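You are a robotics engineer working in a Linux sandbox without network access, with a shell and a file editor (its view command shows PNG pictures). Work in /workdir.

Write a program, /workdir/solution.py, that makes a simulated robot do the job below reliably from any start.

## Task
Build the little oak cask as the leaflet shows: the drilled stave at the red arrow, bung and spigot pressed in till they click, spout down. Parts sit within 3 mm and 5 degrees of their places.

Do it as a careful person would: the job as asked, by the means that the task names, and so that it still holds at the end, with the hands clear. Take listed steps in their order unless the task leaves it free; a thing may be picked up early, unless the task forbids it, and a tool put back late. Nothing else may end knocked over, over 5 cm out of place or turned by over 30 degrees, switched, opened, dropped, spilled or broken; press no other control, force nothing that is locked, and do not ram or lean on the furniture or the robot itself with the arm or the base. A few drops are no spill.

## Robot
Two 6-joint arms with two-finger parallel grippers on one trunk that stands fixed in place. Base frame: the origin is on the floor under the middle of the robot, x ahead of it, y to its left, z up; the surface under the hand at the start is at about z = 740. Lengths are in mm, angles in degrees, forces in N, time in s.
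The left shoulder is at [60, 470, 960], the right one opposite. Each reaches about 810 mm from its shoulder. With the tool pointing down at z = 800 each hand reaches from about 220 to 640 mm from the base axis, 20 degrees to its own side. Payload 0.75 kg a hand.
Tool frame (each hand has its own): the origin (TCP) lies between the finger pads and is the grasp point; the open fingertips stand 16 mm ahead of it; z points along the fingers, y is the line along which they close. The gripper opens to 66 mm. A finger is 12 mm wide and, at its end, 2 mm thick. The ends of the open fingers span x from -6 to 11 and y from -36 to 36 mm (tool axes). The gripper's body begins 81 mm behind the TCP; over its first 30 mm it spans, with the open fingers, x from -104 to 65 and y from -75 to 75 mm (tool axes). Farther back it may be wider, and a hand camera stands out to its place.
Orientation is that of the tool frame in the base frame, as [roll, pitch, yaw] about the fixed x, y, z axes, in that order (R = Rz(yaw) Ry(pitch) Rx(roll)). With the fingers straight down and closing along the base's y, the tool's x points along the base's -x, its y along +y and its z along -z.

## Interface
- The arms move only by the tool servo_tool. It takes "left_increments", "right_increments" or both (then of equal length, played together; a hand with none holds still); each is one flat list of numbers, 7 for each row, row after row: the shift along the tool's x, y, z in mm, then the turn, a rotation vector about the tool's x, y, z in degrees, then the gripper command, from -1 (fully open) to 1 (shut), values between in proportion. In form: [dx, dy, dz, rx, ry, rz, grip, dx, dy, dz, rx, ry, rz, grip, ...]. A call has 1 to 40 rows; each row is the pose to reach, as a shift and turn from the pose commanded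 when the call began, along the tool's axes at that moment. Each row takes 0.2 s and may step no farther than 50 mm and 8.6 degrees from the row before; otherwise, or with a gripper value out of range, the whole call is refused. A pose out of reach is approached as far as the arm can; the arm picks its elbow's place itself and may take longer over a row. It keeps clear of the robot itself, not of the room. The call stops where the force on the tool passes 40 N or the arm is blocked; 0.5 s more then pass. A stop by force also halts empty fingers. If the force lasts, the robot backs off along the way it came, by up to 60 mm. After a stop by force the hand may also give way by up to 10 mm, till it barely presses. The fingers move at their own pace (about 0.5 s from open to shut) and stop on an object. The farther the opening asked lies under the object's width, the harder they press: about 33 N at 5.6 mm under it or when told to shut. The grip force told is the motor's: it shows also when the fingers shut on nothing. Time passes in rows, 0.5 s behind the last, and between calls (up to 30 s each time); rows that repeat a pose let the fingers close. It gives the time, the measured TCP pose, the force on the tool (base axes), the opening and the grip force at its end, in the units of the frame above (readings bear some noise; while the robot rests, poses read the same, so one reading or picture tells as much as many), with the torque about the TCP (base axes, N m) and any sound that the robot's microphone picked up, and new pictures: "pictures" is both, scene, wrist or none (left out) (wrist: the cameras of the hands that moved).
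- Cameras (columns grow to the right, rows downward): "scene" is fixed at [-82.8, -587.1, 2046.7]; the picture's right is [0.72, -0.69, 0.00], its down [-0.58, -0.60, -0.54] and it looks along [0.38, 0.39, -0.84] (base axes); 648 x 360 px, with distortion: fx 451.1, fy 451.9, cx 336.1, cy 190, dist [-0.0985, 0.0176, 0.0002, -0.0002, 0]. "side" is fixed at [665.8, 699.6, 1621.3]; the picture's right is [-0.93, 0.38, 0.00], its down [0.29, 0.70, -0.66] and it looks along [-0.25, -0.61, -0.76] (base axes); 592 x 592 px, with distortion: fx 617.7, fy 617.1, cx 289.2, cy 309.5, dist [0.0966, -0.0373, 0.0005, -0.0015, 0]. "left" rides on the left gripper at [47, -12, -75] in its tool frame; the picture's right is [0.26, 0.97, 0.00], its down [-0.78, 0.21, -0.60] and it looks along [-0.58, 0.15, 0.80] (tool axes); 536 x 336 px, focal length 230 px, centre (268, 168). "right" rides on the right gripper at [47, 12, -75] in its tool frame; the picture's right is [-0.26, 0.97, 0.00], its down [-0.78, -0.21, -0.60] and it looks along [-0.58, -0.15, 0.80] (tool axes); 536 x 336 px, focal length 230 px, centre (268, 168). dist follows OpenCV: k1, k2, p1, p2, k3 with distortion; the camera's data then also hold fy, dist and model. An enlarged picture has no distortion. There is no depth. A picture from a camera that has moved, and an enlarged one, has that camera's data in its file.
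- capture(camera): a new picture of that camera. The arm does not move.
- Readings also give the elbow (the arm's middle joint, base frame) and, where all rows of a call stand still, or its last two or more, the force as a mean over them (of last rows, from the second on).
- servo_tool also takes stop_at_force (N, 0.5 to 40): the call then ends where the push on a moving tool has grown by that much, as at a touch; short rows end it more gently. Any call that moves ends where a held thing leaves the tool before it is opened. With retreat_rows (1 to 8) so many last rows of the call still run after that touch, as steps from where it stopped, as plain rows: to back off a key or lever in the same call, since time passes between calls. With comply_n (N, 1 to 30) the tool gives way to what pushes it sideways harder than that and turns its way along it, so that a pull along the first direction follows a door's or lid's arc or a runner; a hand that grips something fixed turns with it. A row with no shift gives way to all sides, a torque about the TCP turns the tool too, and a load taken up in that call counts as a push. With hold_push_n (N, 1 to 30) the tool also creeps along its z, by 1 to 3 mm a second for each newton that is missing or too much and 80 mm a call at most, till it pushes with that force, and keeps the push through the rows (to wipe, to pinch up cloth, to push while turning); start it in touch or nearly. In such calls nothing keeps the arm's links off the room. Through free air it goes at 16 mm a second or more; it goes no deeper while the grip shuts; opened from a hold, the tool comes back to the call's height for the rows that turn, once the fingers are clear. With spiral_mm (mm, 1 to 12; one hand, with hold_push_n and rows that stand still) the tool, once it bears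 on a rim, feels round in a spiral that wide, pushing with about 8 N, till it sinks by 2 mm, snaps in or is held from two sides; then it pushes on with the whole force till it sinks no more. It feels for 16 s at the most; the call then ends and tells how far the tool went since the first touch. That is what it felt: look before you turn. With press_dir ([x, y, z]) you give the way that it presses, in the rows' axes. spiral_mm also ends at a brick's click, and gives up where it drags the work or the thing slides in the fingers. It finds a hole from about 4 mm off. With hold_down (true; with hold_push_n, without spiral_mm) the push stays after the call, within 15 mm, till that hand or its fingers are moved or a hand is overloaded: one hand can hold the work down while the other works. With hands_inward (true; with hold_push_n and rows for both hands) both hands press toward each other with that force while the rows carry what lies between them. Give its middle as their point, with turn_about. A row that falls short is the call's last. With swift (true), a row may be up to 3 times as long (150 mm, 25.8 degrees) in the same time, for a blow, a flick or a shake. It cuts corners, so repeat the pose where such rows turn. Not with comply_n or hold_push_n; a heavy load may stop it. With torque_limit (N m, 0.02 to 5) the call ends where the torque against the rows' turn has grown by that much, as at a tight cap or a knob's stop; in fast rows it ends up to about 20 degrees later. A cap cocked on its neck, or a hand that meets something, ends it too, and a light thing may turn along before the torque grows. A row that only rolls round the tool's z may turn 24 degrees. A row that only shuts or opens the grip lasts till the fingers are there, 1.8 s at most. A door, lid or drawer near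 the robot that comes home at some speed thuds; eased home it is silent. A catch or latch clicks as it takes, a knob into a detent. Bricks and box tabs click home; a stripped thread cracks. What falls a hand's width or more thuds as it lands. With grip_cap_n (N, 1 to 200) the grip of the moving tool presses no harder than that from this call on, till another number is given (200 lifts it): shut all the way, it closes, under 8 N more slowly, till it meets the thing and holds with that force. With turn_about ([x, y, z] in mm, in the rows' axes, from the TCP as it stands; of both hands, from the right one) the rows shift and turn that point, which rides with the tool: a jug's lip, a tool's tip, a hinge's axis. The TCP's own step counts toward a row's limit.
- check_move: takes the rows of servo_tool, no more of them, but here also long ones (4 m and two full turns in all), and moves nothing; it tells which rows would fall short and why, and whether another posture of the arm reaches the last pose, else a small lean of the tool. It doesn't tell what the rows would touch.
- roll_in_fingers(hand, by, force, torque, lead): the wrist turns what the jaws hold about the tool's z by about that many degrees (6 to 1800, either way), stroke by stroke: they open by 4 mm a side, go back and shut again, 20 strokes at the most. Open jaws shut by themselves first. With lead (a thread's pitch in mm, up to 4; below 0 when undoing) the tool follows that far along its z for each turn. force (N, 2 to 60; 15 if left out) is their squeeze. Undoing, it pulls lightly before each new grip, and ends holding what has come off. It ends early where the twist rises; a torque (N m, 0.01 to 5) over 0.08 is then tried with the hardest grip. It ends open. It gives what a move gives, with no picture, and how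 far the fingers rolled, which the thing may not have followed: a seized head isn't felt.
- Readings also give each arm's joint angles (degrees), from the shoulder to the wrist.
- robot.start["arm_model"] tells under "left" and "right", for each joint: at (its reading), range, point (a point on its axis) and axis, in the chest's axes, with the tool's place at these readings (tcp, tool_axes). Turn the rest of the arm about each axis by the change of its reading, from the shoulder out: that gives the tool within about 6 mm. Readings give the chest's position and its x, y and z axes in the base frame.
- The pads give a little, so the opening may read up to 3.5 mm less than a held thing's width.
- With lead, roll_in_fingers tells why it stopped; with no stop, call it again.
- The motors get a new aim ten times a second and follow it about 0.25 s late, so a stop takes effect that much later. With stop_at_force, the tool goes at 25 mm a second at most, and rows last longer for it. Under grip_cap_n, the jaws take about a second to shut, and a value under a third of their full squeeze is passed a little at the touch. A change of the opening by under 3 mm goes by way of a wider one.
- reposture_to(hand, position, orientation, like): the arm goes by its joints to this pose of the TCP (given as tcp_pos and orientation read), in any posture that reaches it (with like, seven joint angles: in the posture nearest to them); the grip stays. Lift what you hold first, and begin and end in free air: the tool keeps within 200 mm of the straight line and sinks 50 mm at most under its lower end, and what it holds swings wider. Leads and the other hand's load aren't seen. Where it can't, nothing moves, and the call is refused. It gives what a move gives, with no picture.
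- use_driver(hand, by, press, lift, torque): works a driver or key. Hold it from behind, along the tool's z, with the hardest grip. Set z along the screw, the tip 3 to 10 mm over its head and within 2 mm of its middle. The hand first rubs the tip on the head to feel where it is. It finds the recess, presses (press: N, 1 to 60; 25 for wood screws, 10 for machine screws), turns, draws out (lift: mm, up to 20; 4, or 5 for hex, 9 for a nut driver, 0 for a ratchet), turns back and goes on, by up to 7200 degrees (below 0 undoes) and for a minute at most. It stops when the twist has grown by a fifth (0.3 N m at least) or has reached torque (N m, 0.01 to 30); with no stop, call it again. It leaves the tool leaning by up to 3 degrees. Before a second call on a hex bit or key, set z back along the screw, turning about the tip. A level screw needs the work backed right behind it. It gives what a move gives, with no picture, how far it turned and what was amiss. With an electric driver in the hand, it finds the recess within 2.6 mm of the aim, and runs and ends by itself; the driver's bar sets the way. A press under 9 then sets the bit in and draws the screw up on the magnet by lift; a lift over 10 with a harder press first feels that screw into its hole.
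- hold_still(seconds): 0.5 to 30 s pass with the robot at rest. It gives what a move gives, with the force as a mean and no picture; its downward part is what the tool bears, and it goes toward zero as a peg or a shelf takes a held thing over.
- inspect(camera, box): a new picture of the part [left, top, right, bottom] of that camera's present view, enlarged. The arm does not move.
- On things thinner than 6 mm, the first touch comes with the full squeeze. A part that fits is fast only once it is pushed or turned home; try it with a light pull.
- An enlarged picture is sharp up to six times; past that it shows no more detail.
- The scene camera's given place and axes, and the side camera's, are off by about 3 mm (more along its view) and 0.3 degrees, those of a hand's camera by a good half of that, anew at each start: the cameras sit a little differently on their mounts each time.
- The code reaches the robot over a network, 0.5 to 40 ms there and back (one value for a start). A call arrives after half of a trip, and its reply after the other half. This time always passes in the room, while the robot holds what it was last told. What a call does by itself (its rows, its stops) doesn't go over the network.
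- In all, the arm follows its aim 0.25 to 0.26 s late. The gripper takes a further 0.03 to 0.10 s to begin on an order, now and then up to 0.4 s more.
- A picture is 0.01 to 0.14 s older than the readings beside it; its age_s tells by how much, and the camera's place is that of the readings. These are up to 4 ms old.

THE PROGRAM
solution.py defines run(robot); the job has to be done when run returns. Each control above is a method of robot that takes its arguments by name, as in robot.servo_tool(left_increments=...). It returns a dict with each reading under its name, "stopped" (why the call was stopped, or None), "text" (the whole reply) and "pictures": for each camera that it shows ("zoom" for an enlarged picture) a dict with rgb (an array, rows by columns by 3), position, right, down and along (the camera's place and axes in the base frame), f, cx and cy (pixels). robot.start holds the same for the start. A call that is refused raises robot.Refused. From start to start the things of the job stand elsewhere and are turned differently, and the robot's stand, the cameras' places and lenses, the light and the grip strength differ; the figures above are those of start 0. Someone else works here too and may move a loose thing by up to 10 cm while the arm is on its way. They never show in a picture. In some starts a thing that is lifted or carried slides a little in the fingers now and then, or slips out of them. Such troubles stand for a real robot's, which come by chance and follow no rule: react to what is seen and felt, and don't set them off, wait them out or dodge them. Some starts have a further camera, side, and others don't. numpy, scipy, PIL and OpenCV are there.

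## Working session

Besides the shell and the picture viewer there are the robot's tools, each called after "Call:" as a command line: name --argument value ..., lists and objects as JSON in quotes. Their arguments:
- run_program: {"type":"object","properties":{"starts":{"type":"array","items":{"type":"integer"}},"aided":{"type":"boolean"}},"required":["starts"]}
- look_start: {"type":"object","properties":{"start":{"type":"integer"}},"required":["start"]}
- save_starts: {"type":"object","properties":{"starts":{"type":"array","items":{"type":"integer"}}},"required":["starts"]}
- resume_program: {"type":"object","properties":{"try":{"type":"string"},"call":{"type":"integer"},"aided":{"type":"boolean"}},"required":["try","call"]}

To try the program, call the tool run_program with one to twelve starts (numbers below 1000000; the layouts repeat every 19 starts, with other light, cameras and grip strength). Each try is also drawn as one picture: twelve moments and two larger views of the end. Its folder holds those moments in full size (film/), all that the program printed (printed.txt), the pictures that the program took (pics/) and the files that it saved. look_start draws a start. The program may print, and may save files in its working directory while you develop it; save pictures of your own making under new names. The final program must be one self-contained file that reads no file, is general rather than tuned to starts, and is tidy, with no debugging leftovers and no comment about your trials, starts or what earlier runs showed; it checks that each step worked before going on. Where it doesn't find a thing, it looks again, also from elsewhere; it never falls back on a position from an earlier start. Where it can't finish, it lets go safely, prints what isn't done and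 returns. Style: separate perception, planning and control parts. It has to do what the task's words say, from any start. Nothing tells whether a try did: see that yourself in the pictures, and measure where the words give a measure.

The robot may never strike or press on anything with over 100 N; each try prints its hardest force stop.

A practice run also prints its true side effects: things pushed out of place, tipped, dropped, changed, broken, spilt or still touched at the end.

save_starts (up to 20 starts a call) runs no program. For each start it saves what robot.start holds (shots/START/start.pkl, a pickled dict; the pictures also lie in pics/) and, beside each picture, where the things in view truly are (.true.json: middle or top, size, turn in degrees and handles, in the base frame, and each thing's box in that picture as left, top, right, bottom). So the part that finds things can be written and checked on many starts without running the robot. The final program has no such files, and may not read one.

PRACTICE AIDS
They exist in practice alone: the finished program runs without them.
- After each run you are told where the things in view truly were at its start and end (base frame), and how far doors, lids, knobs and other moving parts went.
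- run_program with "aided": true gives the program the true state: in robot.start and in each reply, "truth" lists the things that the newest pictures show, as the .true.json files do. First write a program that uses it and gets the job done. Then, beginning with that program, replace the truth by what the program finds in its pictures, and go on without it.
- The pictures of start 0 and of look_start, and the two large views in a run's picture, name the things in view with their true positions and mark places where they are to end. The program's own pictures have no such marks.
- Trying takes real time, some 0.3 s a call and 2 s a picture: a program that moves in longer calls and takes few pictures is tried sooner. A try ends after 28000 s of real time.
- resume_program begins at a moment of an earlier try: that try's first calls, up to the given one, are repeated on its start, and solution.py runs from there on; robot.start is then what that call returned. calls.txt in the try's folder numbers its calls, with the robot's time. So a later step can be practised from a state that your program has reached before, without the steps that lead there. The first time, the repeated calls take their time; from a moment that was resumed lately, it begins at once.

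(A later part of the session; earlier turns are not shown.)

```bash
cd /workdir; cat src/d_vision.py src/e_world.py
```

```text
# ======================================================================================
# Perception: laying the edges of known shapes onto the edges in pictures.
# ======================================================================================

EDGE_BY_CHANCE, EDGE_TOLERANCE = 0.25, 0.8


class View:
    """A picture without distortion, and the pose of its camera (x right, y down, z ahead)."""

    def __init__(self, picture, at=None, occluders=()):
        self.rgb, self.focal = picture["rgb"], picture["f"]
        self.middle = np.array([picture["cx"], picture["cy"]]) - 0.5
        self.size = np.array(self.rgb.shape[1::-1])
        self.pose, self.occluders = at, list(occluders)
        if "dist" in picture:
            lens, ideal = (np.array([[self.focal, 0, self.middle[0]], [0, fy, self.middle[1]], [0, 0, 1]])
                           for fy in (picture["fy"], self.focal))
            self.rgb = cv2.undistort(self.rgb, lens, np.asarray(picture["dist"]), None, ideal)
        self._ridges = {}

    @cached_property
    def tensor(self):
        smooth = cv2.GaussianBlur(np.log(self.rgb.astype(np.float32) + 25), (0, 0), 0.9)
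        gx, gy = cv2.Scharr(smooth, -1, 1, 0) / 32, cv2.Scharr(smooth, -1, 0, 1) / 32
        return np.stack([dot(gx, gx), dot(gx, gy), dot(gy, gy)], -1)

    def seen_from(self, origin):
        """The same view, with its poses given in another frame."""
        other, back = copy.copy(self), inv(origin)
        other.pose, other._ridges = back @ self.pose, {}
        other.occluders = [body.moved(back) for body in self.occluders]
        return other

    @property
    def eye(self):
        return self.pose[:3, 3]

    def project(self, points):
        local = apply(inv(self.pose), points)
        return local[..., :2] / np.maximum(local[..., 2:], 1) * self.focal + self.middle

    def rays(self, pixels):
        flat = (np.asarray(pixels, float) - self.middle) / self.focal
        return unit(np.concatenate([flat, np.ones_like(flat[..., :1])], -1)) @ self.pose[:3, :3].T

    def shows(self, points, bodies=()):
        pixels = self.project(points)
        seen = (((pixels > 3) & (pixels < self.size - 4)).all(-1)
                & ((points - self.eye) @ self.pose[:3, 2] > 20))
        seen[seen] = ~(hidden_by(bodies, self.eye, points[seen])
                       | hidden_by(self.occluders, self.eye, points[seen], 1.0))
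        return seen

    @cached_property
    def middle_shade(self):
        """The green level that lies halfway between charred and bare oak."""
        return 0.45 * np.percentile(self.rgb[::4, ::4, 1], 92) + 1

    def lightness(self, pixels):
        """From -1 for dark to 1 for light."""
        u, v = np.round(pixels).astype(int).T
        return np.clip(2.5 * np.log((self.rgb[v, u, 1] + 1.0) / self.middle_shade), -1, 1)

    @staticmethod
    def _edge_strength(tensor, nx, ny):
        """The squared contrast across a line with this normal, and how like an edge it is (0 to 1)."""
        across = np.maximum(tensor[..., 0] * nx * nx + tensor[..., 1] * 2 * nx * ny
                            + tensor[..., 2] * ny * ny, 0)
        along = tensor[..., 0] + tensor[..., 2] - across
        return across, (across / (across + 6 * along + 0.03 ** 2)) ** 2

    def ridge_maps(self, blur):
        """For eight directions, how much more edge lies near each pixel than in its surroundings."""
        maps = []
        for nx, ny, _ in heading(22.5 * np.arange(8)).tolist():
            across, strength = self._edge_strength(self.tensor, nx, ny)
            strength *= across > cv2.blur(across, (5, 5))
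            ridge = cv2.GaussianBlur(strength, (0, 0), blur) - cv2.blur(strength, (int(8 * blur + 7) | 1,) * 2)
            maps.append(np.pad(ridge[1:-1, 1:-1], 1))
        return np.array(maps)

    def ridges(self, blur):
        if blur not in self._ridges:
            self._ridges[blur] = self.ridge_maps(blur).astype(np.float16)
        return self._ridges[blur]

    def edges_near(self, pixels, normals, reach):
        """The offsets and strengths of the edges that cross each pixel's normal."""
        offsets = np.arange(-reach, reach + 0.01, 0.75)
        grid = (pixels[:, None] + normals[:, None] * offsets[:, None]).astype(np.float32)
        tensor = cv2.remap(self.tensor, grid[..., 0], grid[..., 1], cv2.INTER_CUBIC)
        across, strength = self._edge_strength(tensor, normals[:, :1], normals[:, 1:])
        contrast = np.sqrt(across)
        before, at, after = contrast[:, :-2], contrast[:, 1:-1], contrast[:, 2:]
        fine = 0.5 * (before - after) / np.minimum(before - 2 * at + after, -1e-9)
        strength = np.clip(strength[:, 1:-1], 0, 1) * ((at > before) & (at >= after))
        best = np.argsort(-strength, 1)[:, :int(reach / 2) + 1]
        return (np.take_along_axis(offsets[1:-1] + 0.75 * np.clip(fine, -0.5, 0.5), best, 1),
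                np.take_along_axis(strength, best, 1))


class Outline:
    """The edge points of a body that a view should show, weighted by how sparse they are there."""

    def __init__(self, view, body, others):
        shape, self.view = body.shape, view
        chosen = shape.facing(apply(inv(body.pose), view.eye))
        chosen = chosen[view.shows(apply(body.pose, shape.points[chosen]), [body, *others])]
        self.points, self.tangents, self.centre = shape.points[chosen], shape.tangents[chosen], shape.centre
        pixels, normals, _ = self.linearise(body.pose)
        self.directions = np.round(np.arctan2(normals[:, 1], normals[:, 0]) / np.pi * 8).astype(int) % 8
        self.weights = 1 / cKDTree(pixels).query_ball_point(pixels, 2.5, return_length=True)

    def linearise(self, at):
        """The points' pixels, their edges' normals, and how a twist moves them along those."""
        view, points = self.view, apply(at, self.points)
        pixels = view.project(points)
        along = unit(view.project(points + 0.1 * self.tangents @ at[:3, :3].T) - pixels)
        normals = along[:, ::-1] * [-1, 1]
        depth = np.maximum((points - view.eye) @ view.pose[:3, 2:3], 1)
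        slopes = (np.c_[normals * view.focal, -dot(normals, pixels - view.middle)] / depth
                  @ view.pose[:3, :3].T)
        return pixels, normals, np.c_[slopes, np.radians(np.cross(points - apply(at, self.centre), slopes))]

    def ridge_score(self, poses, blur, most=250):
        step = len(self.points) // most + 1
        local = apply((inv(self.view.pose) @ poses).astype(np.float32), self.points[::step])
        pixels = local[..., :2] * (self.view.focal / np.maximum(local[..., 2:], 1)) + (self.view.middle + 0.5)
        pixels = np.clip(pixels, 0, self.view.size - 1).astype(np.int32)
        found = self.view.ridges(blur)[self.directions[::step], pixels[..., 1], pixels[..., 0]]
        return found.astype(np.float32) @ self.weights[::step] * step


@dataclass
class Fit:
    """A pose found for a body. score grows with the edges met; share is the part met of those in sight."""
    pose: np.ndarray
    spread: np.ndarray
    score: float = 0.0
    share: float = 0.0
    in_sight: float = 0.0
    lead: float = 0.0


def outlines_of(views, body, others):
    return [o for o in (Outline(view, body, others) for view in views) if len(o.points)]


def refine(views, body, spread, others, reaches=(7, 3.5)):
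    """Draw a body onto the nearest edges in the views; spread is the doubt in its pose."""
    return draw_in(outlines_of(views, body, others), body, body.pose, spread, reaches)


def draw_in(outlines, body, start, spread, reaches=(7, 3.5)):
    if not outlines:
        return Fit(start, spread)
    shape, at, stiffness, tolerance = body.shape, start, np.linalg.inv(spread), EDGE_TOLERANCE
    for reach in reaches:
        rows = []
        for outline in outlines:
            pixels, normals, slopes = outline.linearise(at)
            rows.append((slopes, *outline.view.edges_near(pixels, normals, reach), outline.weights))
        slopes, offsets, strengths, weights = map(np.concatenate, zip(*rows))
        so_far, twist = shape.twist(body.pose, at), np.zeros(6)
        for width in np.geomspace(max(reach / 2.5, tolerance), tolerance, 7):
            match = strengths * np.exp(-0.5 * ((offsets - (slopes @ twist)[:, None]) / width) ** 2)
            match *= (weights / (match.sum(1) + 0.15) / (2 * width ** 2))[:, None]
            information = (slopes.T * match.sum(1)) @ slopes + stiffness
            twist = np.linalg.solve(information, slopes.T @ dot(match, offsets) - stiffness @ so_far)
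        at = shape.nudged(at, twist)
    met = (strengths * np.exp(-0.5 * ((offsets - (slopes @ twist)[:, None]) / (1.25 * tolerance)) ** 2)).max(1)
    surprise = (so_far + twist) @ stiffness @ (so_far + twist) / 2
    return Fit(at, np.linalg.inv(information), weights @ (met - EDGE_BY_CHANCE) - surprise / 2,
               weights @ met / weights.sum(), weights.sum())


def locate(views, body, spread, others=(), tries=4, samples=2000, enough=(np.inf, 1)):
    """The best pose of a body within its doubt; lead tells how far it beats any other pose.

    No other pose is sought if the nearest edges give a score and a share that are enough.
    """
    shape, outlines = body.shape, outlines_of(views, body, others)
    nearest = draw_in(outlines, body, body.pose, spread)
    if not outlines or (nearest.score > enough[0] and nearest.share > enough[1]):
        return replace(nearest, lead=nearest.score)
    slopes = np.vstack([outline.linearise(body.pose)[2] for outline in outlines])
    slopes = np.linalg.qr(slopes, mode="r") / np.sqrt(len(slopes))
    root = np.linalg.cholesky(spread)
    _, pixel_doubts, axes = np.linalg.svd(slopes @ root)
    root = root @ axes[:len(pixel_doubts)].T
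    fits = [nearest]
    if pixel_doubts[0] > 0.8:
        random = np.random.default_rng(0)
        count = int(min(samples, 60 * np.prod(1 + pixel_doubts)))
        draws, step = np.zeros((1, len(pixel_doubts))), 1.3 * np.ones(len(pixel_doubts))
        for fineness in (1, 0.4, 0.15):
            draws = np.vstack([draws, draws[random.integers(len(draws), size=count)]
                               + step * random.normal(size=(count, len(step)))])
            blur = min((1, 2, 4), key=lambda b: abs(b - fineness * (0.5 + pixel_doubts[0] / 4)))
            poses = shape.nudged(body.pose, draws @ root.T)
            scores = (sum(outline.ridge_score(poses, blur) for outline in outlines) * (1 + blur)
                      - dot(draws, draws) / 4)
            draws = draws[distinct(draws * pixel_doubts, scores, 1.5, 16)]
            step, count = np.minimum(0.6, 1.2 * blur / pixel_doubts), count // 2 + 50
        fits += [draw_in(outlines, body, start, spread) for start in shape.nudged(body.pose, draws[:tries] @ root.T)]
    best = max(fits, key=lambda fit: fit.score)
    lead = best.score - max([0, *[fit.score for fit in fits if norm(slopes @ shape.twist(best.pose, fit.pose)) > 2]])
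    if norm(slopes @ shape.twist(body.pose, best.pose)) > 8:
        outlines = outlines_of(views, Body(body.name, shape, best.pose), others)
    return replace(draw_in(outlines, body, best.pose, spread, (3.5,)), lead=lead)


def distinct(places, scores, apart, most):
    """The indices of the best-scored places, leaving out any that lie near a better one."""
    chosen, left = [], np.argsort(-scores)
    while len(left) and len(chosen) < most:
        chosen.append(left[0])
        left = left[norm(places[left] - places[left[0]]) > apart]
    return chosen


# ======================================================================================
# Perception: one Kalman filter over the arms' errors, the cameras' mounts and all things.
# ======================================================================================

FIXED_CAMERAS = ("scene", "side")


def doubt(mm, degrees):
    """The covariance of a twist, from one size or three for its shift and for its turn."""
    return np.diag(np.r_[np.broadcast_to(mm, 3), np.broadcast_to(degrees, 3)] ** 2.0)


IN_FRONT, IN_FRONT_DOUBT = pose([520, 0, 740 - TABLE_LEVEL]), doubt([50, 70, 4], [0.1, 0.1, 2])


def camera_pose(picture):
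    return frame(picture["position"], picture["along"], picture["down"])


def hand_bodies(hand, tool, opening):
    return [Body(hand, PALM, tool),
            *[Body(hand, FINGERS[side], tool @ pose(side * opening / 2 * Y)) for side in (1, -1)]]


def arm_bodies(hand, tool, elbow, opening):
    """The palm, the two fingers, the forearm and the upper arm."""
    wrist = apply(tool, -HAND_LENGTH * Z)
    sideways = np.cross(Z, wrist - SHOULDER[hand])
    return hand_bodies(hand, tool, opening) + [Body(hand, LIMB, frame(elbow, wrist - elbow, sideways)),
                                               Body(hand, LIMB, frame(SHOULDER[hand], elbow - SHOULDER[hand], sideways))]


class Thing(Body):
    """A body whose pose is estimated: against the kit, or in the hand that holds it."""

    def __init__(self, name, shape, slot):
        super().__init__(name, shape, np.eye(4))
        self.slot, self.anchor, self.holder, self.seated, self.drilled = slot, np.eye(4), None, False, 0.0


class World:
    def __init__(self, start):
        self.state, self.spread = np.zeros(0), np.zeros((0, 0))
        self.things, self.joints, self.opening = [], {}, {}
        self.arm_slots = {hand: self._new_slot(np.diag(ARM_ERROR_SIZE ** 2)) for hand in HANDS}
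        self.mounts = dict(CAMERA_MOUNT)
        self.camera_slots = {hand: self._new_slot(doubt(1.7, 0.2)) for hand in HANDS}
        for name in FIXED_CAMERAS:
            if name in start["pictures"]:
                self.mounts[name] = camera_pose(start["pictures"][name])
                self.camera_slots[name] = self._new_slot(doubt([3, 3, 6], 0.3))
        self.free_slots = []
        self.kit = Thing("kit", KIT, self._new_slot(IN_FRONT_DOUBT))
        self.kit.anchor = IN_FRONT
        self.things.append(self.kit)
        self.read(start)

    def _new_slot(self, spread):
        self.state = np.r_[self.state, np.zeros(len(spread))]
        self.spread = block_diag(self.spread, spread)
        return np.arange(len(self.state) - len(spread), len(self.state))

    def read(self, reply):
        """Take in new readings."""
        for hand in HANDS:
            axes = Rotation.from_euler("xyz", reply[hand + "_orientation"], degrees=True).as_matrix()
            joints = backward(hand, pose(reply[hand + "_tcp_pos"], axes))
            if hand in self.joints:
                self.jog(hand, np.exp(-np.abs(joints - self.joints[hand]) / 1.5))
            self.joints[hand], self.opening[hand] = joints, reply[hand + "_gripper_width"]
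        self._refresh()

    def jog(self, hand, kept=np.full(6, 0.5)):
        """After a move or a touch, only a share is kept of what was known of the joints' play."""
        play = self.arm_slots[hand][PLAY]
        self.state[play] *= kept
        self.spread[play] *= kept[:, None]
        self.spread[:, play] *= kept
        self.spread[play, play] += ARM_ERROR_SIZE[PLAY] ** 2 * (1 - kept ** 2)
        self._refresh()

    def reach(self, hand, joints):
        """Where the tool and the elbow truly are at these readings."""
        return forward(hand, joints, self.state[self.arm_slots[hand]])

    def posture(self, hand, tool):
        """The readings at which the tool truly has this pose."""
        errors = self.state[self.arm_slots[hand]]
        aim = pose(-errors[SHIFT]) @ tool
        for _ in range(2):
            joints = backward(hand, aim) - errors[OFFSET] - errors[PLAY]
            aim = aim @ inv(forward(hand, joints, errors)[0]) @ tool
        return backward(hand, aim) - errors[OFFSET] - errors[PLAY]

    def tool(self, hand, state=None):
        state = self.state if state is None else state
        return forward(hand, self.joints[hand], state[..., self.arm_slots[hand]])[0]

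    def mount(self, name, state=None):
        twist = (self.state if state is None else state)[..., self.camera_slots[name]]
        return self.mounts[name] @ pose(twist[..., :3], rot(twist[..., 3:]))

    def camera(self, name, state=None):
        return self.tool(name, state) @ self.mount(name, state) if name in HANDS else self.mount(name, state)

    def _pose_of(self, thing, state):
        twist = state[..., thing.slot]
        if thing.holder:
            return self.tool(thing.holder, state) @ nudged(pose(PAD), twist) @ pose(-PAD) @ thing.anchor
        placed = thing.shape.nudged(thing.anchor, twist)
        return placed if thing is self.kit else self._pose_of(self.kit, state) @ placed

    def _refresh(self):
        for thing in self.things:
            thing.pose = self._pose_of(thing, self.state)

    def on_kit(self, at):
        """A pose as it reads in the kit's frame."""
        return inv(self.kit.pose) @ at

    def add(self, name, shape, at, spread):
        thing = Thing(name, shape, self.free_slots.pop() if self.free_slots else self._new_slot(spread))
        self.things.append(thing)
        self.put(thing, at, spread)
        return thing

    def forget(self, thing):
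        self.things.remove(thing)
        self.free_slots.append(thing.slot)

    def put(self, thing, at, spread, holder=None):
        """Start afresh on a thing. The doubt of a held one is about the pads, in the tool's axes."""
        thing.holder, thing.anchor = holder, inv(self.tool(holder) if holder else self.kit.pose) @ at
        self.state[thing.slot] = self.spread[thing.slot] = self.spread[:, thing.slot] = 0
        self.loosen(thing, spread)
        self._refresh()

    def count_as_seated(self, thing, seated=True):
        """The edges of the seated staves serve as the kit's own."""
        thing.seated = seated
        self.kit.shape = KIT.joined([Body(stave.name, stave.shape, self.on_kit(stave.pose))
                                     for stave in self.things if stave.seated and "stave" in stave.name])

    def loosen(self, thing, spread):
        self.spread[np.ix_(thing.slot, thing.slot)] += spread

    def named(self, name):
        return [thing for thing in self.things if thing.name == name]

    def held_by(self, hand):
        return [thing for thing in self.things if thing.holder == hand]

    def arm(self, hand):
        return arm_bodies(hand, *self.reach(hand, self.joints[hand]), self.opening[hand])

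    def in_the_way(self, name):
        """The parts of the robot that can hide things from this camera."""
        return [body for hand in HANDS for body in self.arm(hand)
                if hand != name or body.shape in FINGERS.values()]

    def view(self, name, picture):
        return View(picture, self.camera(name), self.in_the_way(name))

    def measure(self, name, view, thing, sure=(4.0, 0.3, 1.5), **search):
        """Find a thing in the view just taken by this camera, and learn from it if it is clear."""
        others = [other for other in self.things if other is not thing]
        noise, ray = doubt(0.15, 0.08), thing.centre - view.eye
        noise[:3, :3] += np.outer(ray, ray) * (0 if thing is self.kit else 0.003) ** 2
        return self._measure(name, view, thing, lambda state: self._pose_of(thing, state),
                             others, sure, noise, search)

    def measure_fingers(self, hand, view):
        """Learn where the camera sits on the hand from the open fingers in its view."""
        view = copy.copy(view)
        view.occluders = []
        return self._measure(hand, view, Body(hand, OPEN_FINGERS, self.tool(hand)),
                             lambda state: self.tool(hand, state), [], (8.0, 0.35, 2.0), doubt(0.5, 0.5), {})

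    def _measure(self, name, view, body, pose_of, others, sure, noise, search):
        camera, start = self.camera(name), pose_of(self.state)

        def seeming_twist(state):
            return body.shape.twist(start, camera @ inv(self.camera(name, state)) @ pose_of(state))

        slopes = seeming_twist(self.state + 0.01 * np.eye(len(self.state))).T / 0.01
        expected = slopes @ self.spread @ slopes.T + noise
        view.pose = camera
        fit = locate([view], body, expected, others, **search)
        if np.any(np.array([fit.score, fit.share, fit.lead]) < sure):
            return None
        gain = self.spread @ slopes.T @ np.linalg.inv(expected)
        seen, change = body.shape.twist(start, fit.pose), np.zeros(len(self.state))
        for _ in range(3):
            change = gain @ (seen - seeming_twist(self.state + change) + slopes @ change)
        self.state += change
        self.spread -= gain @ (expected - fit.spread) @ gain.T
        self.spread = (self.spread + self.spread.T) / 2
        self._refresh()
        view.pose, view.occluders = self.camera(name), self.in_the_way(name)
        return fit

    def doubt_between(self, thing, point, other):
        """How far a point that rides on a thing may be off against the other, in its least known direction."""
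        def place(state):
            return apply(inv(self._pose_of(other, state)) @ self._pose_of(thing, state), point)

        slopes = (place(self.state + 0.01 * np.eye(len(self.state))) - place(self.state)).T / 0.01
        return np.sqrt(np.linalg.eigvalsh(slopes @ self.spread @ slopes.T)[-1])
```

```bash
cd /workdir; cat src/f_find.py src/g1_plan.py
```

```text
# ======================================================================================
# Perception: finding parts whose place is not known, from several views.
# ======================================================================================

WORK_SPACE = np.array([[TABLE_EDGE - 4, -560, TABLE_LEVEL + 3], [330, 640, 220]])
STRAIGHT_EDGE = Shape(marks=[(np.array([-40 * Z, 40 * Z]), np.array([X, -X]))],
                      blocks=[box(-1, 1, -1, 1, -40, 40)], spacing=7)
LENGTHWISE = (np.abs(STAVE.tangents[:, 2]) > 0.9) & ~STAVE.rounded
STAVE_WAIST = np.flatnonzero(LENGTHWISE & (np.abs(STAVE.points[:, 2] - 75) < 55))[::7]
STAVE_EDGES = np.r_[np.flatnonzero(LENGTHWISE)[::6], np.flatnonzero(np.abs(STAVE.tangents[:, 2]) < 0.9)[::3]]
STAVE_FLIPS = pose([-0.5, 0, 75]) @ turn(180 * np.array([0 * X, X, Y, Z])) @ pose([0.5, 0, -75])
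STAVE_STRAY = np.array([1.3, 1.3, 1, 1.3, 1.3, 6])
HOOP_COLOURS = {"iron hoop": (-1.7, 0.35), "steel hoop": (-0.42, 0.17), "brass hoop": (-0.5, 1.4)}


def in_work_space(points):
    return ((points > WORK_SPACE[0]) & (points < WORK_SPACE[1])).all(-1)


def floor_heights(spots):
    """The height of the kit's topmost surface at each of these spots."""
    heights = np.full(len(spots), TABLE_LEVEL)
    for solid in KIT.solids:
        top = solid.corners[:, 2].max()
        heights[(solid.distance(np.c_[spots, np.full(len(spots), top - 1)]) < 0) & (heights < top)] = top
    return heights


def slides(reach):
    return pose(np.outer(np.arange(-reach, reach + 1, 2.5), Z))


def landmarks(shape, poses):
    """Numbers that lie close together for like poses."""
    return apply(poses, shape.centre + shape.radius * np.array([0.2 * X, 0.6 * Z, -0.6 * Z])).reshape(-1, 9)


def line_coordinates(middles, directions):
    """Numbers that lie close together for pieces of the same line."""
    squares = directions[:, :, None] * directions[:, None, :]
    return np.c_[middles - 0.85 * directions * dot(middles - middles.mean(0), directions)[:, None],
                 45 * squares.reshape(-1, 9)]


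def shade_score(views, body, others):
    """How well the light and the dark patches of a body are borne out."""
    points, normals, shades = np.split(body.shape.patches, [3, 6], 1)
    points, normals, score = apply(body.pose, points), normals @ body.pose[:3, :3].T, 0.0
    for view in views:
        seen = (dot(unit(view.eye - points), normals) > 0.25) & view.shows(points, others)
        score += view.lightness(view.project(points[seen])) @ shades[seen, 0]
    return score


def hoop_metal(views, body, others):
    """Which hoop has the lightness and the warmth of this one's wall."""
    outward = circle(1, 0, 36)
    points = apply(body.pose, body.shape.centre + outward * (body.shape.corners[:, 0].max() - 1))
    colours = [np.zeros((1, 2))]
    for view in views:
        steep = np.abs(dot(unit(view.eye - points), outward @ body.pose[:3, :3].T))
        u, v = np.round(view.project(points[(steep > 0.35) & view.shows(points, others)])).astype(int).T
        red, green, blue = (view.rgb[v, u] + 8.0).T
        colours.append(np.log(np.c_[green / view.middle_shade, red / blue]))
    colour = np.median(np.vstack(colours), 0)
    return min(HOOP_COLOURS, key=lambda name: norm(colour - HOOP_COLOURS[name]))


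def drilled_score(views, at, others):
    """How clearly a stave at this pose shows the tap hole and its ring."""
    return refine(views, Body("", TAP_HOLE_ONLY, at), doubt(0.6, 0.2), others, (3,)).score


class Search:
    """Views in the kit's frame, with the edges wiped out that the robot and known things explain."""

    def __init__(self, views, known):
        self.views, self.known = views, []
        self.maps = [self._uncovered_ridges(view) for view in views]
        for body in known:
            self.explain(body)

    @staticmethod
    def _uncovered_ridges(view):
        pixels = np.stack(np.meshgrid(*[np.arange(2, size, 4) for size in view.size]), -1)
        covered = hidden_by(view.occluders, view.eye, view.eye + 2000 * view.rays(pixels), 1.5)
        clear = cv2.resize((~covered).astype(np.uint8), tuple(view.size), interpolation=cv2.INTER_NEAREST)
        return np.clip(view.ridge_maps(1.3) * (200 * clear), -127, 127).astype(np.int8)

    def explain(self, body):
        for view, maps in zip(self.views, self.maps):
            outline = Outline(view, body, self.known)
            pixels, normals, _ = outline.linearise(body.pose)
            reach = 0.7 * body.shape.spacing * view.focal / norm(apply(body.pose, outline.points) - view.eye)
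            along = normals[:, ::-1] * [-1, 1] * reach[:, None]
            strokes = np.round(np.stack([pixels - along, pixels + along], 1)).astype(np.int32)
            for k, ridges in enumerate(maps):
                near = strokes[(outline.directions - k + 1) % 8 <= 2]
                cv2.polylines(ridges.view(np.uint8), list(near), False, 0, 4)
        self.known.append(body)

    def blurred(self):
        """The same search, more forgiving of poses that are a little off."""
        other = copy.copy(self)
        other.maps = [np.array([cv2.GaussianBlur(2 * ridges.astype(np.int16), (0, 0), 2.2) for ridges in maps])
                      for maps in self.maps]
        return other

    def sweep(self, shape, poses, chosen):
        """How much unexplained edge the chosen points of a shape meet at each pose."""
        if len(poses) > 1500:
            return np.concatenate([self.sweep(shape, part, chosen)
                                   for part in np.array_split(poses, len(poses) // 1500 + 1)])
        points, tangents, normal1, normal2 = (rows[chosen].astype(np.float32) for rows in (
            shape.points, shape.tangents, shape.normal1, shape.normal2))
        scores = np.zeros(len(poses), np.float32)
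        for view, maps in zip(self.views, self.maps):
            local = (inv(view.pose) @ poses).astype(np.float32)
            eyes = inv(local)[:, :3, 3].astype(np.float32)
            front1, front2 = (eyes @ normal.T > dot(normal, points) for normal in (normal1, normal2))
            facing = (front1 | front2) & ~(shape.rounded[chosen] & front1 & front2)
            x, y, z = (local[:, k, :3] @ points.T + local[:, k, 3:] for k in range(3))
            dx, dy, dz = (local[:, k, :3] @ tangents.T for k in range(3))
            z = np.maximum(z, 10)
            x, y = x / z, y / z
            length, direction = cv2.cartToPolar(y * dz - dy, dx - x * dz)
            u, v = (np.clip(a * view.focal + (middle + 0.5), 0, size - 1).astype(np.int32)
                    for a, middle, size in zip((x, y), view.middle.tolist(), view.size.tolist()))
            layer = (direction * (8 / np.pi) + 0.5).astype(np.int32) % 8
            met = maps.ravel().take((layer * maps.shape[1] + v) * maps.shape[2] + u)
            scores += dot(met * facing, np.minimum(length * view.focal / z, 1))
        return scores / 200

    def best_variant(self, shape, poses, changes, chosen):
        """For each pose, the best one that these changes make of it, and its score."""
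        tried = poses[:, None] @ changes
        scores = self.sweep(shape, tried.reshape(-1, 4, 4), chosen).reshape(len(poses), -1)
        return tried[np.arange(len(poses)), scores.argmax(1)], scores.max(1)

    def climb(self, shape, poses, chosen, stray, samples=40):
        """Move each pose to a better one nearby."""
        random = np.random.default_rng(0)
        for scale in (1, 0.65, 0.4):
            twists = np.vstack([np.zeros(6), scale * stray * random.normal(size=(samples, 6))])
            poses, scores = self.best_variant(shape, poses, shape.nudged(np.eye(4), twists), chosen)
        return poses, scores

    def overlap(self, shape, poses):
        """How deep the shape lies in the known things at each pose."""
        return np.maximum(-clearance(CORES.get(shape, shape), poses, self.known, 0.0), 0)

    def fit(self, shape, start):
        fit = refine(self.views, Body("", shape, start), doubt(3, 4), self.known, (4, 3))
        fit.score += shade_score(self.views, Body("", shape, fit.pose), self.known)
        fit.score -= 8 * max(self.overlap(shape, fit.pose[None])[0] - 3, 0) ** 2
        fit.score *= in_work_space(apply(fit.pose, shape.centre))
        return fit

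    def _segments(self, view, maps):
        """The rays through the ends of a view's unexplained straight edges."""
        grey = cv2.convertScaleAbs(np.log(view.rgb[..., 1:].mean(-1) + 25), alpha=105, beta=-338)
        found = cv2.createLineSegmentDetector().detect(grey)[0]
        ends = np.zeros((0, 2, 2)) if found is None else found.reshape(-1, 2, 2)
        along = ends[:, 1] - ends[:, 0]
        directions = np.round(np.arctan2(along[:, 0], -along[:, 1]) / np.pi * 8).astype(int) % 8
        spots = ends[:, None, 0] + along[:, None] * np.linspace(0.1, 0.9, 9)[:, None]
        u, v = np.clip(spots + 0.5, 0, view.size - 1).astype(int).T
        worth = maps[directions, v, u].mean(0) * (norm(along) - 10)
        return view.rays(ends[[k for k in np.argsort(-worth)[:110] if worth[k] > 0 and norm(along[k]) > 10]])

    def lines(self, most):
        """Straight edges in space, no longer than a stave, as poses with z along them."""
        segments = [(view.eye, self._segments(view, maps)) for view, maps in zip(self.views, self.maps)]
        middles, directions = [0 * Z], [Z]
        for (eye_a, rays_a), (eye_b, rays_b) in itertools.combinations(segments, 2):
            plane_a, plane_b = (unit(np.cross(rays[:, 0], rays[:, 1])) for rays in (rays_a, rays_b))
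            a, b = np.nonzero(np.abs(plane_a @ plane_b.T) < 0.98)
            depth_a = (plane_b[b] @ (eye_b - eye_a))[:, None] / dot(rays_a[a], plane_b[b, None])
            depth_b = (plane_a[a] @ (eye_a - eye_b))[:, None] / dot(rays_b[b], plane_a[a, None])
            ends = np.concatenate([eye_a + rays_a[a] * depth_a[..., None],
                                   eye_b + rays_b[b] * depth_b[..., None]], 1)
            along = unit(ends[:, 1] - ends[:, 0])
            places = dot(ends - ends[:, :1], along[:, None])
            shared = np.minimum(places[:, 2:].max(1), places[:, 1]) - np.maximum(places[:, 2:].min(1), 0)
            good = ((shared > 18) & (np.ptp(places, axis=1) < 175) & (depth_a > 0).all(1)
                    & (depth_b > 0).all(1) & in_work_space(ends.mean(1)))
            middles.append((ends[:, 0] + along * (places.min(1) + places.max(1))[:, None] / 2)[good])
            directions.append(along[good])
        middles, directions = np.vstack(middles), np.vstack(directions)
        poses = frame(middles, directions, [0.48, 0.6, 0.64])
        scores = self.sweep(STRAIGHT_EDGE, poses, slice(None))
        return poses[distinct(line_coordinates(middles, directions), scores, 5, most)]

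    def stave_candidates(self, most):
        """Staves laid along the straight edges, and staves that stand in the racks."""
        lines = self.lines(25 * most + 150)
        rolls = turn(np.outer(np.arange(0, 360, 12), Z))
        rolled = [self.best_variant(STAVE, lines, np.vstack([rolls @ pose([-x, y, -75]),
                                                            rolls @ pose([-x, -y, -75])]), STAVE_WAIST)
                  for x, y in ((STAVE_INSIDE, 14.2), (3.5, 17.6))]
        poses, scores = map(np.concatenate, zip(*rolled))
        poses = poses[distinct(landmarks(STAVE, poses), scores, 10, 14 * most + 60)]
        poses = self.climb(STAVE, poses, STAVE_WAIST, STAVE_STRAY)[0]
        poses = self.best_variant(STAVE, poses, np.vstack([slides(55), slides(55) @ STAVE_FLIPS[1]]), STAVE_EDGES)[0]
        leans = np.array([turn([sideways, lean, 0]) @ turn(way * Z)
                          for way in (0, 180) for lean in range(-7, 8) for sideways in (-2, 0, 2)])
        racked = self.best_variant(STAVE, pose(RACK_SLOTS), leans, STAVE_EDGES)[0]
        return np.vstack([poses[in_work_space(apply(poses, STAVE.centre))], racked])

    def fit_stave(self, start):
        """Fit a stave either end first and either face up."""
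        poses = start @ STAVE_FLIPS
        for _ in range(2):
            poses = self.climb(STAVE, poses, STAVE_EDGES, STAVE_STRAY, 60)[0]
            poses, scores = self.best_variant(STAVE, poses, slides(20), STAVE_EDGES)
        fits = [self.fit(STAVE, at) for at in poses[scores >= scores.max() - 0.25 * abs(scores.max())]]
        return max(fits, key=lambda fit: fit.score)

    def staves(self, wanted):
        """Up to so many staves, the clearest first; each that is found helps to find the next."""
        found = []
        for least in (65, 48, 48):
            pool, misses, before = self.stave_candidates(wanted - len(found)), 0, len(found)
            while len(found) < wanted and misses < 6:
                pool = pool[self.overlap(STAVE, pool) < 7]
                if not len(pool):
                    break
                best = pool[self.sweep(STAVE, pool, STAVE_EDGES).argmax()]
                pool = pool[norm(landmarks(STAVE, pool) - landmarks(STAVE, best)) > 20]
                fit = self.fit_stave(best)
                if fit.score > least:
                    found.append(fit)
                    self.explain(Body("stave", STAVE, fit.pose))
                else:
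                    misses += 1
            if len(found) == wanted or (len(found) == before and least < 50):
                break
        return found

    def resting(self, shape, attitudes, zone, most=6):
        """Likely poses of a part that rests within a zone of the kit, turned in one of these ways."""
        spots = np.stack(np.meshgrid(*[np.arange(low, high, 4.0) for low, high in zone.T]), -1).reshape(-1, 2)
        spots = np.c_[spots, floor_heights(spots)]
        attitudes = attitudes @ pose(-shape.centre)
        attitudes = pose(np.outer(-apply(attitudes, shape.corners)[..., 2].min(1), Z)) @ attitudes
        points = np.flatnonzero(~shape.rounded | (shape.radius > 30))
        coarse, few = self.blurred(), points[::len(points) // 50 + 1]
        poses, scores = map(np.concatenate, zip(*[
            coarse.best_variant(shape, pose(part), attitudes, few)
            for part in np.array_split(spots, len(spots) * len(attitudes) // 20000 + 1)]))
        poses = poses[distinct(apply(poses, shape.centre), scores, 8, 8 * most)]
        stray = np.r_[2, 2, 3, np.full(3, np.clip(300 / shape.radius, 4, 12))]
        poses = coarse.climb(shape, poses, few, stray)[0]
        poses, scores = self.climb(shape, poses, np.arange(0, len(shape.points), len(shape.points) // 150 + 1), stray / 2)
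        return poses[distinct(apply(poses, shape.centre), scores, shape.radius / 2, most)]


# ======================================================================================
# Planning: clearances, routes and viewpoints.
# ======================================================================================

FAR = 25.0
TRAVEL_CLEARANCE, ARM_MARGIN = 14.0, 15.0
JOINT_COST = np.array([1, 1, 1, 0.5, 0.6, 0.35])
REST = {"left": np.array([-15.0, -30, 105, 0, 85, 0]), "right": np.array([15.0, -30, 105, 0, 85, 0])}


def clearance(shape, poses, obstacles, far=FAR):
    """For each pose of a shape, its least distance from the obstacles, up to far."""
    least = np.full(len(poses), far)
    middles = apply(poses, shape.centre)
    for obstacle in obstacles:
        margin = obstacle.margin
        near = np.flatnonzero(norm(middles - obstacle.centre) - margin < shape.radius + obstacle.shape.radius + far)
        if not len(near):
            continue
        relative = inv(obstacle.pose) @ poses[near]
        for piece in shape.bulk:
            centres = apply(relative, piece.centre)
            for solid in obstacle.shape.bulk:
                close = (solid.distance(centres) - margin < piece.radius + least[near]) & (least[near] > -6 - margin)
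                if close.any():
                    found = solid.distance(apply(relative[close], piece.skin)).min(1) - margin
                    least[near[close]] = np.minimum(least[near[close]], found)
    return least


def hand_clearance(tools, opening, obstacles):
    """The room around a hand at each pose; its body has to keep farther off than its fingers."""
    fingers = [clearance(FINGERS[side], tools @ pose(np.multiply.outer(side * opening / 2, Y)), obstacles)
               for side in (1, -1)]
    return np.min([*fingers, clearance(PALM, tools, obstacles, FAR + 6) - 6], 0)


class Planner:
    def __init__(self, world):
        self.world = world
        self.random = np.random.default_rng(1)
        self.unseen_height = STAVE_HEIGHT

    def room(self, without=()):
        """The floor, and then everything else that is in nobody's hand."""
        kit = self.world.kit
        return [Body("floor", FLOOR, kit.pose), Body("fixtures", FIXTURES, kit.pose),
                *[thing for thing in self.world.things if thing.holder is None and thing not in (kit, *without)]]

    def other_arm(self, hand):
        """The other arm and what that holds."""
        return [body.grown(ARM_MARGIN) for body in self.world.arm(OTHER[hand])] + self.world.held_by(OTHER[hand])

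    def surroundings(self, hand):
        return self.room() + self.other_arm(hand)

    def forearms(self, hand, joints):
        return arm_bodies(hand, *self.world.reach(hand, joints), 0)[3].pose

    def arm_clearance(self, hand, joints, obstacles, opening=None, laden=True):
        """The room around the arm and what it holds, in each of these postures."""
        world = self.world
        opening = world.opening[hand] if opening is None else opening
        tools = world.reach(hand, joints)[0]
        gaps = [hand_clearance(tools, opening, obstacles + [STAND]),
                clearance(LIMB, self.forearms(hand, joints), obstacles, FAR + 10) - 10]
        gaps += [clearance(thing.shape, tools @ inv(world.tool(hand)) @ thing.pose, obstacles + [STAND])
                 for thing in world.held_by(hand) if laden]
        return np.min(gaps, 0)

    def headroom(self, hand, joints):
        """How far the hand and what it holds stay above the height that unseen things may reach."""
        world = self.world
        bodies = hand_bodies(hand, world.tool(hand), FULL_OPENING) + world.held_by(hand)
        corners = np.vstack([apply(inv(world.tool(hand)) @ body.pose, body.shape.corners) for body in bodies])
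        return apply(world.reach(hand, joints)[0], corners)[..., 2].min(-1) - world.kit.pose[2, 3] - self.unseen_height

    def line(self, hand, tools):
        """Postures that lead the tool straight through these poses, or None if there are none."""
        steps = []
        for a, b in zip([self.world.tool(hand), *tools], tools):
            mm, degrees = gap(a, b)
            count = int(max(mm / 12, degrees / 4)) + 1
            steps += list(nudged(a, np.outer(np.arange(1, count + 1) / count, twist_between(a, b))))
        joints = np.vstack([self.world.joints[hand], self.world.posture(hand, np.array(steps))])
        smooth = np.abs(np.diff(joints, axis=0)).max() < 25
        return joints[1:] if smooth and room_to_move(joints[1:]).min() > -4 else None

    def route(self, hand, goal, opening=None):
        """Postures that lead to the goal clear of everything, or None."""
        start, obstacles = self.world.joints[hand], self.surroundings(hand)
        ends = np.array([start, goal])
        tight = np.minimum(self.arm_clearance(hand, ends, obstacles, opening), TRAVEL_CLEARANCE) - 1.5
        end_tools, low = self.world.reach(hand, ends)[0], self.headroom(hand, ends) - 6

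        def passable(a, b):
            steps = np.linspace(a, b, int(np.abs((b - a) * JOINT_COST).sum() / 2.5) + 3)
            away = norm(self.world.reach(hand, steps)[0][:, None, :3, 3] - end_tools[:, :3, 3])
            away = np.maximum(away - 15, 0)
            return ((self.headroom(hand, steps) >= np.minimum((low + away / 3).min(1), 0)).all()
                    and (self.arm_clearance(hand, steps, obstacles, opening)
                         >= np.minimum((tight + away / 5).min(1), TRAVEL_CLEARANCE)).all())

        if passable(start, goal):
            return ends[1:]
        backed = [pose(up * Z) @ tool @ pose(-back * Z) for tool in end_tools
                  for up, back in ((0, 50), (50, 0), (120, 0), (50, 70), (200, 0), (120, 120))]
        between = start + self.random.random((40, 1)) * (goal - start)
        between += self.random.normal([0, -18, 0, 0, 0, 0], [12, 14, 18, 20, 20, 25], (40, 6))
        stops = np.vstack([self.world.posture(hand, np.array(backed)), between, REST[hand]])
        stops = np.clip(stops, JOINT_LOW, JOINT_HIGH)
        stops = np.vstack([ends, stops[self.arm_clearance(hand, stops, obstacles, opening) >= tight.min()]])
        costs, known = norm((stops[:, None] - stops) * JOINT_COST) + 5, set()
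        costs[0, 1] = costs[1, 0] = np.inf
        for _ in range(150):
            before = dijkstra(costs, indices=1, return_predecessors=True)[1]
            if before[0] < 0:
                break
            way = [0]
            while way[-1] != 1:
                way.append(before[way[-1]])
            for a, b in zip(way, way[1:]):
                if (a, b) not in known and not passable(stops[a], stops[b]):
                    costs[a, b] = costs[b, a] = np.inf
                    break
                known.add((a, b))
            else:
                return stops[way[1:]]
        return None

    def viewpoint(self, hand, points, known, scenery, obstacles, distances, elevations, opening=FULL_OPENING):
        """The posture from which the hand's camera adds most to what is known of the points.

        known holds each point's information matrix. Returns (posture, gain) or None.
        """
        world, count = self.world, 3500
        weight = 1 / np.trace(known, axis1=1, axis2=2)
        targets = points[self.random.choice(len(points), count, p=weight / weight.sum())]
        steep = np.radians(self.random.uniform(*elevations, count))[:, None]
        looks = heading(self.random.uniform(-180, 180, count)) * np.cos(steep) - Z * np.sin(steep)
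        eyes = targets - looks * self.random.uniform(*distances, count)[:, None]
        in_picture = np.c_[self.random.uniform([-0.3, -0.5], [0.5, -0.05], (count, 2)), np.ones(count)]
        cameras = frame(eyes, looks, self.random.normal(size=(count, 3))) @ inv(frame(0 * Z, in_picture, Y))
        joints = world.posture(hand, cameras @ inv(world.mount(hand)))
        usable = np.flatnonzero((room_to_move(joints) > 5) & (np.abs(joints[:, 3]) < 115))
        usable = usable[self.headroom(hand, joints[usable]) > 0][:300]
        joints, cameras = joints[usable], cameras[usable]
        local = apply(inv(cameras), points)
        seen = (np.abs(local[..., :2]) < local[..., 2:] * [1.05, 0.66]).all(-1)
        own = hand_bodies(hand, inv(world.mount(hand)), opening)[1:]
        own += [Body(hand, thing.shape, inv(world.camera(hand)) @ thing.pose) for thing in world.held_by(hand)]
        seen[seen] = ~hidden_by(own, np.zeros(3), local[seen], 2.0)
        eyes, spots = np.broadcast_arrays(cameras[:, None, :3, 3], points)
        seen[seen] = ~hidden_by(scenery, eyes[seen], spots[seen])
        gains = (np.linalg.slogdet(known + bearing_information(eyes, spots) * seen[..., None, None])[1]
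                 - np.linalg.slogdet(known)[1]).mean(1)
        effort = norm((joints - world.joints[hand]) * JOINT_COST)
        order = np.argsort(-gains * (1 - effort / 900))
        for batch in np.array_split(order, 8):
            if len(batch):
                free = batch[self.arm_clearance(hand, joints[batch], obstacles, opening) >= FAR]
                if len(free):
                    return joints[free[0]], gains[free[0]]
        return None


def bearing_information(eyes, points):
    """What a look from each eye tells of each point's place, in units of a look from 300 mm."""
    rays = points - eyes
    across = np.eye(3) - unit(rays)[..., None] * unit(rays)[..., None, :]
    return across * (300 / np.maximum(norm(rays), 150))[..., None, None] ** 2
```

```bash
cd /workdir; sed -n 1,260p src/g2_grips.py
```

```text
# ======================================================================================
# Planning: how each part can be gripped, and the chain of grips from where it lies to its seat.
# ======================================================================================

TIP = 16.0
STAND_OFF = 60.0
JOINT_MARGIN = 3.0
HAND_OVER_COST = 2.0


@dataclass
class Grip:
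    """The tool's pose in a part's frame, the width between the pads, and how unwelcome it is."""
    pose: np.ndarray
    width: float
    cost: float = 0.0
    hand: str = None
    family: int = -1
    opening: float = FULL_OPENING
    way_out: np.ndarray = None


def grips_about(contact, closing, width, depths=(10,), cost=0.0):
    """Grips from all sides that close along one line; depth is how far the fingertips pass it."""
    square = frame(contact, Z if abs(closing @ Z) < 0.9 else X, closing)
    return [Grip(square @ turn(side * Y) @ turn(flip * Z) @ pose([-PAD[0], 0, depth - TIP]), width,
                 cost + 0.12 * (max(depths) - depth))
            for side in range(0, 360, 15) for flip in (0, 180) for depth in depths]


def stave_radius(height):
    radii, _, tops = np.array(STAVE_STEPS).T
    return radii[np.searchsorted(tops, height)]


def stave_grips():
    """Grips across a stave's thickness and across its width."""
    grips = []
    for height in (30, 58, 86, 110, 135, 142):
        radius = stave_radius(height)
        outside, corner = radius - SLOT_RADIUS, radius * heading(17.4) - SLOT_RADIUS * X
        grips += grips_about([(outside + STAVE_INSIDE) / 2, 0, height], X, outside - STAVE_INSIDE,
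                             cost=0.3 * (height > 140))
        grips += grips_about([corner[0], 0, height], Y, 2 * corner[1], (7,), 0.2 + 0.4 * (height > 140))
    return grips


def slanted_stave_grips(edgewise, count=50000):
    """The poses, widths and costs of grips that are shallow or askew, across the width or the thickness."""
    random = np.random.default_rng(3)
    height, inset, side = random.uniform([4, -1, 0], [146, 1, 360], (count, 3)).T
    limits = np.array([[42], [30], [4]] if edgewise else [[25], [55], [6]])
    skew, roll, aside = limits * random.uniform(-1, 1, (3, count)) * random.random((3, count)) ** 0.7
    outside, edge = (stave_radius(height)[:, None] * heading(17.4) - SLOT_RADIUS * X).T[:2]
    if edgewise:
        axis, face, middle, half = 0, (STAVE_INSIDE, outside), np.c_[outside - 3 + 7 * inset, aside], edge
        widths = 2 * half / np.cos(np.radians(skew)) + 0.3 * np.abs(skew)
        costs = (skew / 16) ** 2 + (roll / 20) ** 2
    else:
        half = (outside + 2.5 - STAVE_INSIDE) / 2
        axis, face, middle = 1, (-14.2, 14.2), np.c_[STAVE_INSIDE + half + aside, 15 * inset]
        widths = 2 * half + 0.3 * (np.abs(skew) + np.abs(roll))
        costs = (skew / 16) ** 2 + (roll / 28) ** 2
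    poses = pose(np.c_[middle, height], spin(2, 90 * axis) @ spin(0, skew) @ spin(2, roll) @ spin(1, side)
                 @ spin(2, 180 * random.integers(2, size=count))) @ pose([-4, 0, 5 - TIP])
    pads = np.array([apply(poses @ pose(np.outer(way * half, Y)), box(-1, 8.8, 0, 0, -5, 15.5))[..., axis]
                     for way in (1, -1)])
    bite = (np.minimum(pads.max(2), face[1]) - np.maximum(pads.min(2), face[0])).min(0) / (1 + axis)
    costs += 0.4 + 0.3 * np.maximum(8 - bite, 0) + np.abs(aside) / 8 + 0.05 * np.maximum(np.abs(height - 75) - 58, 0)
    return poses[bite > 3], widths[bite > 3], costs[bite > 3]


class Kind:
    """What is common to parts of one sort: their shape, their grips and how they come to rest."""

    def __init__(self, shape, grips, rests=(), spin_step=360):
        self.shape, self._grips = shape, grips
        self.spins = turn(np.outer(np.arange(0, 360, spin_step), Z))
        self.rests = np.array([turn(way * Z) @ turn(rest) for rest in rests
                               for way in range(0, 360, 360 if spin_step < 360 and not np.any(rest % 180) else 20)])

    @cached_property
    def grips(self):
        """Those grips in which only the pads touch the part, numbered by family."""
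        tools = np.array([grip.pose for grip in self._grips])
        widths = np.array([grip.width for grip in self._grips])
        part = [Body("", Shape(blocks=[solid.corners for solid in self.shape.solids]), np.eye(4))]
        fits = hand_clearance(tools, widths + 5, part) > 0.5
        return [replace(grip, family=k) for k, grip in enumerate(itertools.compress(self._grips, fits))]

    def all_grips(self):
        return [replace(grip, pose=spin @ grip.pose) for spin in self.spins for grip in self.grips]

    @cached_property
    def first_grips(self):
        """The poses, widths, costs and families of all grips by which the part may be taken up."""
        table = [np.array(column) for column in zip(*[(g.pose, g.width, g.cost, g.family) for g in self.all_grips()])]
        if self.shape in (STAVE, TAP_STAVE):
            for slanted in map(slanted_stave_grips, (True, False)):
                table = map(np.concatenate, zip(table, (*slanted, np.full(len(slanted[0]), -1))))
        return list(table)


def hoop_kind(shape):
    radius, _, height = shape.corners.max(0)
    grips = [grip for grip in grips_about([radius - 1, 0, height - 4], X, 2.1, (6,)) if grip.pose[2, 2] < -0.3]
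    return Kind(shape, grips, [0 * X], 15)


KINDS = {
    "stick": Kind(STICK, [grip for height in (40, 80, 106) for grip in grips_about(height * Z, Y, 17.2, (7,))],
                  [90 * X], 30),
    "tap stave": Kind(TAP_STAVE, stave_grips()),
    "stave": Kind(STAVE, stave_grips()),
    **{name: hoop_kind(shape) for name, shape in HOOPS.items()},
    "lid": Kind(LID, grips_about(17.5 * Z, Y, 40, (8, 5)), [0 * X, 180 * X], 30),
    "bung": Kind(BUNG, grips_about(8 * Z, Y, 27.8, (8, 5)), [0 * X, 68 * X, 180 * X], 30),
    "spigot": Kind(SPIGOT, grips_about([-21, 0, 1], Y, 15, (7, 4)) + grips_about([-15, 0, 7.1], Z, 29.1, (5, 2), 1),
                   [90 * X, -90 * X]),
}


@dataclass(eq=False)
class Seat:
    """Where a part belongs: its pose on the kit, or on the part of another seat, and how it gets there.

    It enters along way, with tip first, for a length of engage; before that it comes from aside.
    It may be let go short of the seat by any of shorts, and may get caught at any of perches.
    A part with play has to be centred by sight. thing is the part that has been let go here.
    """
    name: str
    kit: Thing
    goal: np.ndarray
    way: np.ndarray
    tip: np.ndarray
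    engage: float
    shorts: tuple = (0,)
    perches: tuple = (0, 5)
    aside: np.ndarray = field(default_factory=lambda: 0 * X)
    on: "Seat" = None
    has_play: bool = False
    needs_click: bool = False
    has_clicked: bool = False
    thing: Thing = None

    @property
    def host(self):
        return self.on.thing if self.on else self.kit

    @property
    def is_filled(self):
        return self.thing is not None and self.thing.seated

    @property
    def inward(self):
        """The way in, in the base frame."""
        return self.at(0)[:3, :3] @ self.way

    def at(self, height, aside=0.0):
        return self.host.pose @ self.goal @ pose(aside * self.aside - height * self.way)

    def miss(self, at):
        """How far the tip of a part at this pose is from its place: short of it, and off its line; and its slant."""
        relative = inv(self.at(0)) @ at
        offset = apply(relative, self.tip) - self.tip
        is_round = len(KINDS[self.name].spins) > 1
        return (-offset @ self.way, norm(np.cross(offset, self.way)),
                angle(relative[:3, 2], Z) if is_round else norm(rotvec(relative)))

    def is_home(self, at, leeway=0.0):
        short, off, slant = self.miss(at)
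        return short < 1.6 + leeway and off < 2.8 and slant < (2 + leeway if self.name in HOOPS else 3.5)


@dataclass
class Placing:
    """A way to seat a held part: how it is spun, where it is let go and how the hand leaves."""
    cost: float
    spin: np.ndarray
    short: float
    opening: float
    way_out: np.ndarray


def strain(joints, slack=0.0):
    """A cost for postures near the joints' ends; infinite for those that can't be."""
    room = room_to_move(joints)
    costs = 0.06 * np.maximum(14 - room, 0) + 0.25 * np.maximum(7 - room, 0)
    return np.where(room > JOINT_MARGIN - 1.5 * slack, costs, np.inf)


def cheapest_first(costs, size, most):
    """The indices of the finite costs, in batches."""
    order = np.argsort(costs)[:min(np.isfinite(costs).sum(), most)]
    return [order[k:k + size] for k in range(0, len(order), size)]


class GripPlanner:
    def __init__(self, planner):
        self.planner, self.world = planner, planner.world
        random = np.random.default_rng(2)
        self.meetings = pose(random.uniform([310, -170, 880], [520, 170, 1080], (2000, 3)),
                             Rotation.random(2000, random).as_matrix())

    def strain_at(self, hand, *tool_poses, slack=0.0):
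        """The worst strain over several stacks of tool poses; later stacks are tried where needed."""
        worst = np.where(room_to_move(backward(hand, tool_poses[0])) > -6 - slack, 0, np.inf)
        for tools in tool_poses:
            live = np.flatnonzero(np.isfinite(worst))
            if len(live):
                worst[live] = np.maximum(worst[live], strain(self.world.posture(hand, tools[live]), slack))
        return worst

    def _open_hand(self, hand, tools, widths, thing, obstacles, margins, slack=0.0):
        """For a hand that comes to or leaves these poses: the cost, its opening and its way out."""
        best = np.full(len(tools), np.inf), np.zeros(len(tools)), np.zeros((len(tools), 3))
        floor, firm = obstacles[:1], obstacles[1:]
        back = -tools[:, :3, 2]
        for margin in margins:
            openings = np.minimum(widths + margin, FULL_OPENING)
            inside = hand_clearance(tools, openings, floor) + 2
            for bodies, leeway in ((firm, 0), ([thing], 2)):
                live = np.flatnonzero(inside > 0.8)
                inside[live] = np.minimum(inside[live], hand_clearance(tools[live], openings[live], bodies) + leeway)
            for ways in (back, unit(back + 2 * Z)):
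                cost, room = np.full(len(tools), 0.08 * (margins[0] - margin) + 0.1 * (ways is not back)), inside.copy()
                for distance in (8, 20, 38, STAND_OFF):
                    live = np.flatnonzero((room > 0.8) & (cost + 0.3 * np.maximum(4 - room, 0) < best[0]))
                    moved = pose(distance * ways[live]) @ tools[live]
                    room[live] = np.min([room[live], hand_clearance(moved, openings[live], firm) - distance / 20,
                                         hand_clearance(moved, openings[live], [thing]) + 2], 0)
                cost[live] += self.strain_at(hand, moved, slack=slack)
                cost += np.where(room > 0.8, 0.3 * np.maximum(4 - room, 0), np.inf)
                better = cost < best[0]
                for kept, new in zip(best, (cost, openings, ways)):
                    kept[better] = new[better]
        live = np.flatnonzero(np.isfinite(best[0]))
        if len(live):
            forearms = self.planner.forearms(hand, self.world.posture(hand, tools[live]))
            best[0][live[clearance(LIMB, forearms, obstacles) < 12]] = np.inf
        return best

    def is_pinned(self, thing):
        """Whether another part lies on this one."""
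        others = [other for other in self.world.things if other.name in KINDS and other is not thing]
        room = clearance(thing.shape, pose(np.outer([0, 8, 16, 28, 45], Z)) @ thing.pose, others)
        return room[1:].min() < min(room[0], 0) - 2.5

    def stands_in_a_hole(self, thing):
        return clearance(thing.shape, thing.pose[None], self.planner.room()[1:2])[0] < -4 and thing.pose[2, 2] > 0.98

    def ways_to_take(self, thing, lasts, shunned=(), most=2400):
        """Grips for a part where it lies, above all those that are among the lasts as well."""
        poses, widths, costs, families = KINDS[thing.name].first_grips
        tools, ways = thing.pose @ poses, []
        obstacles = self.planner.room([thing]) + [STAND]
        if self.stands_in_a_hole(thing):
            costs = np.where(families < 0, np.inf, costs)
```

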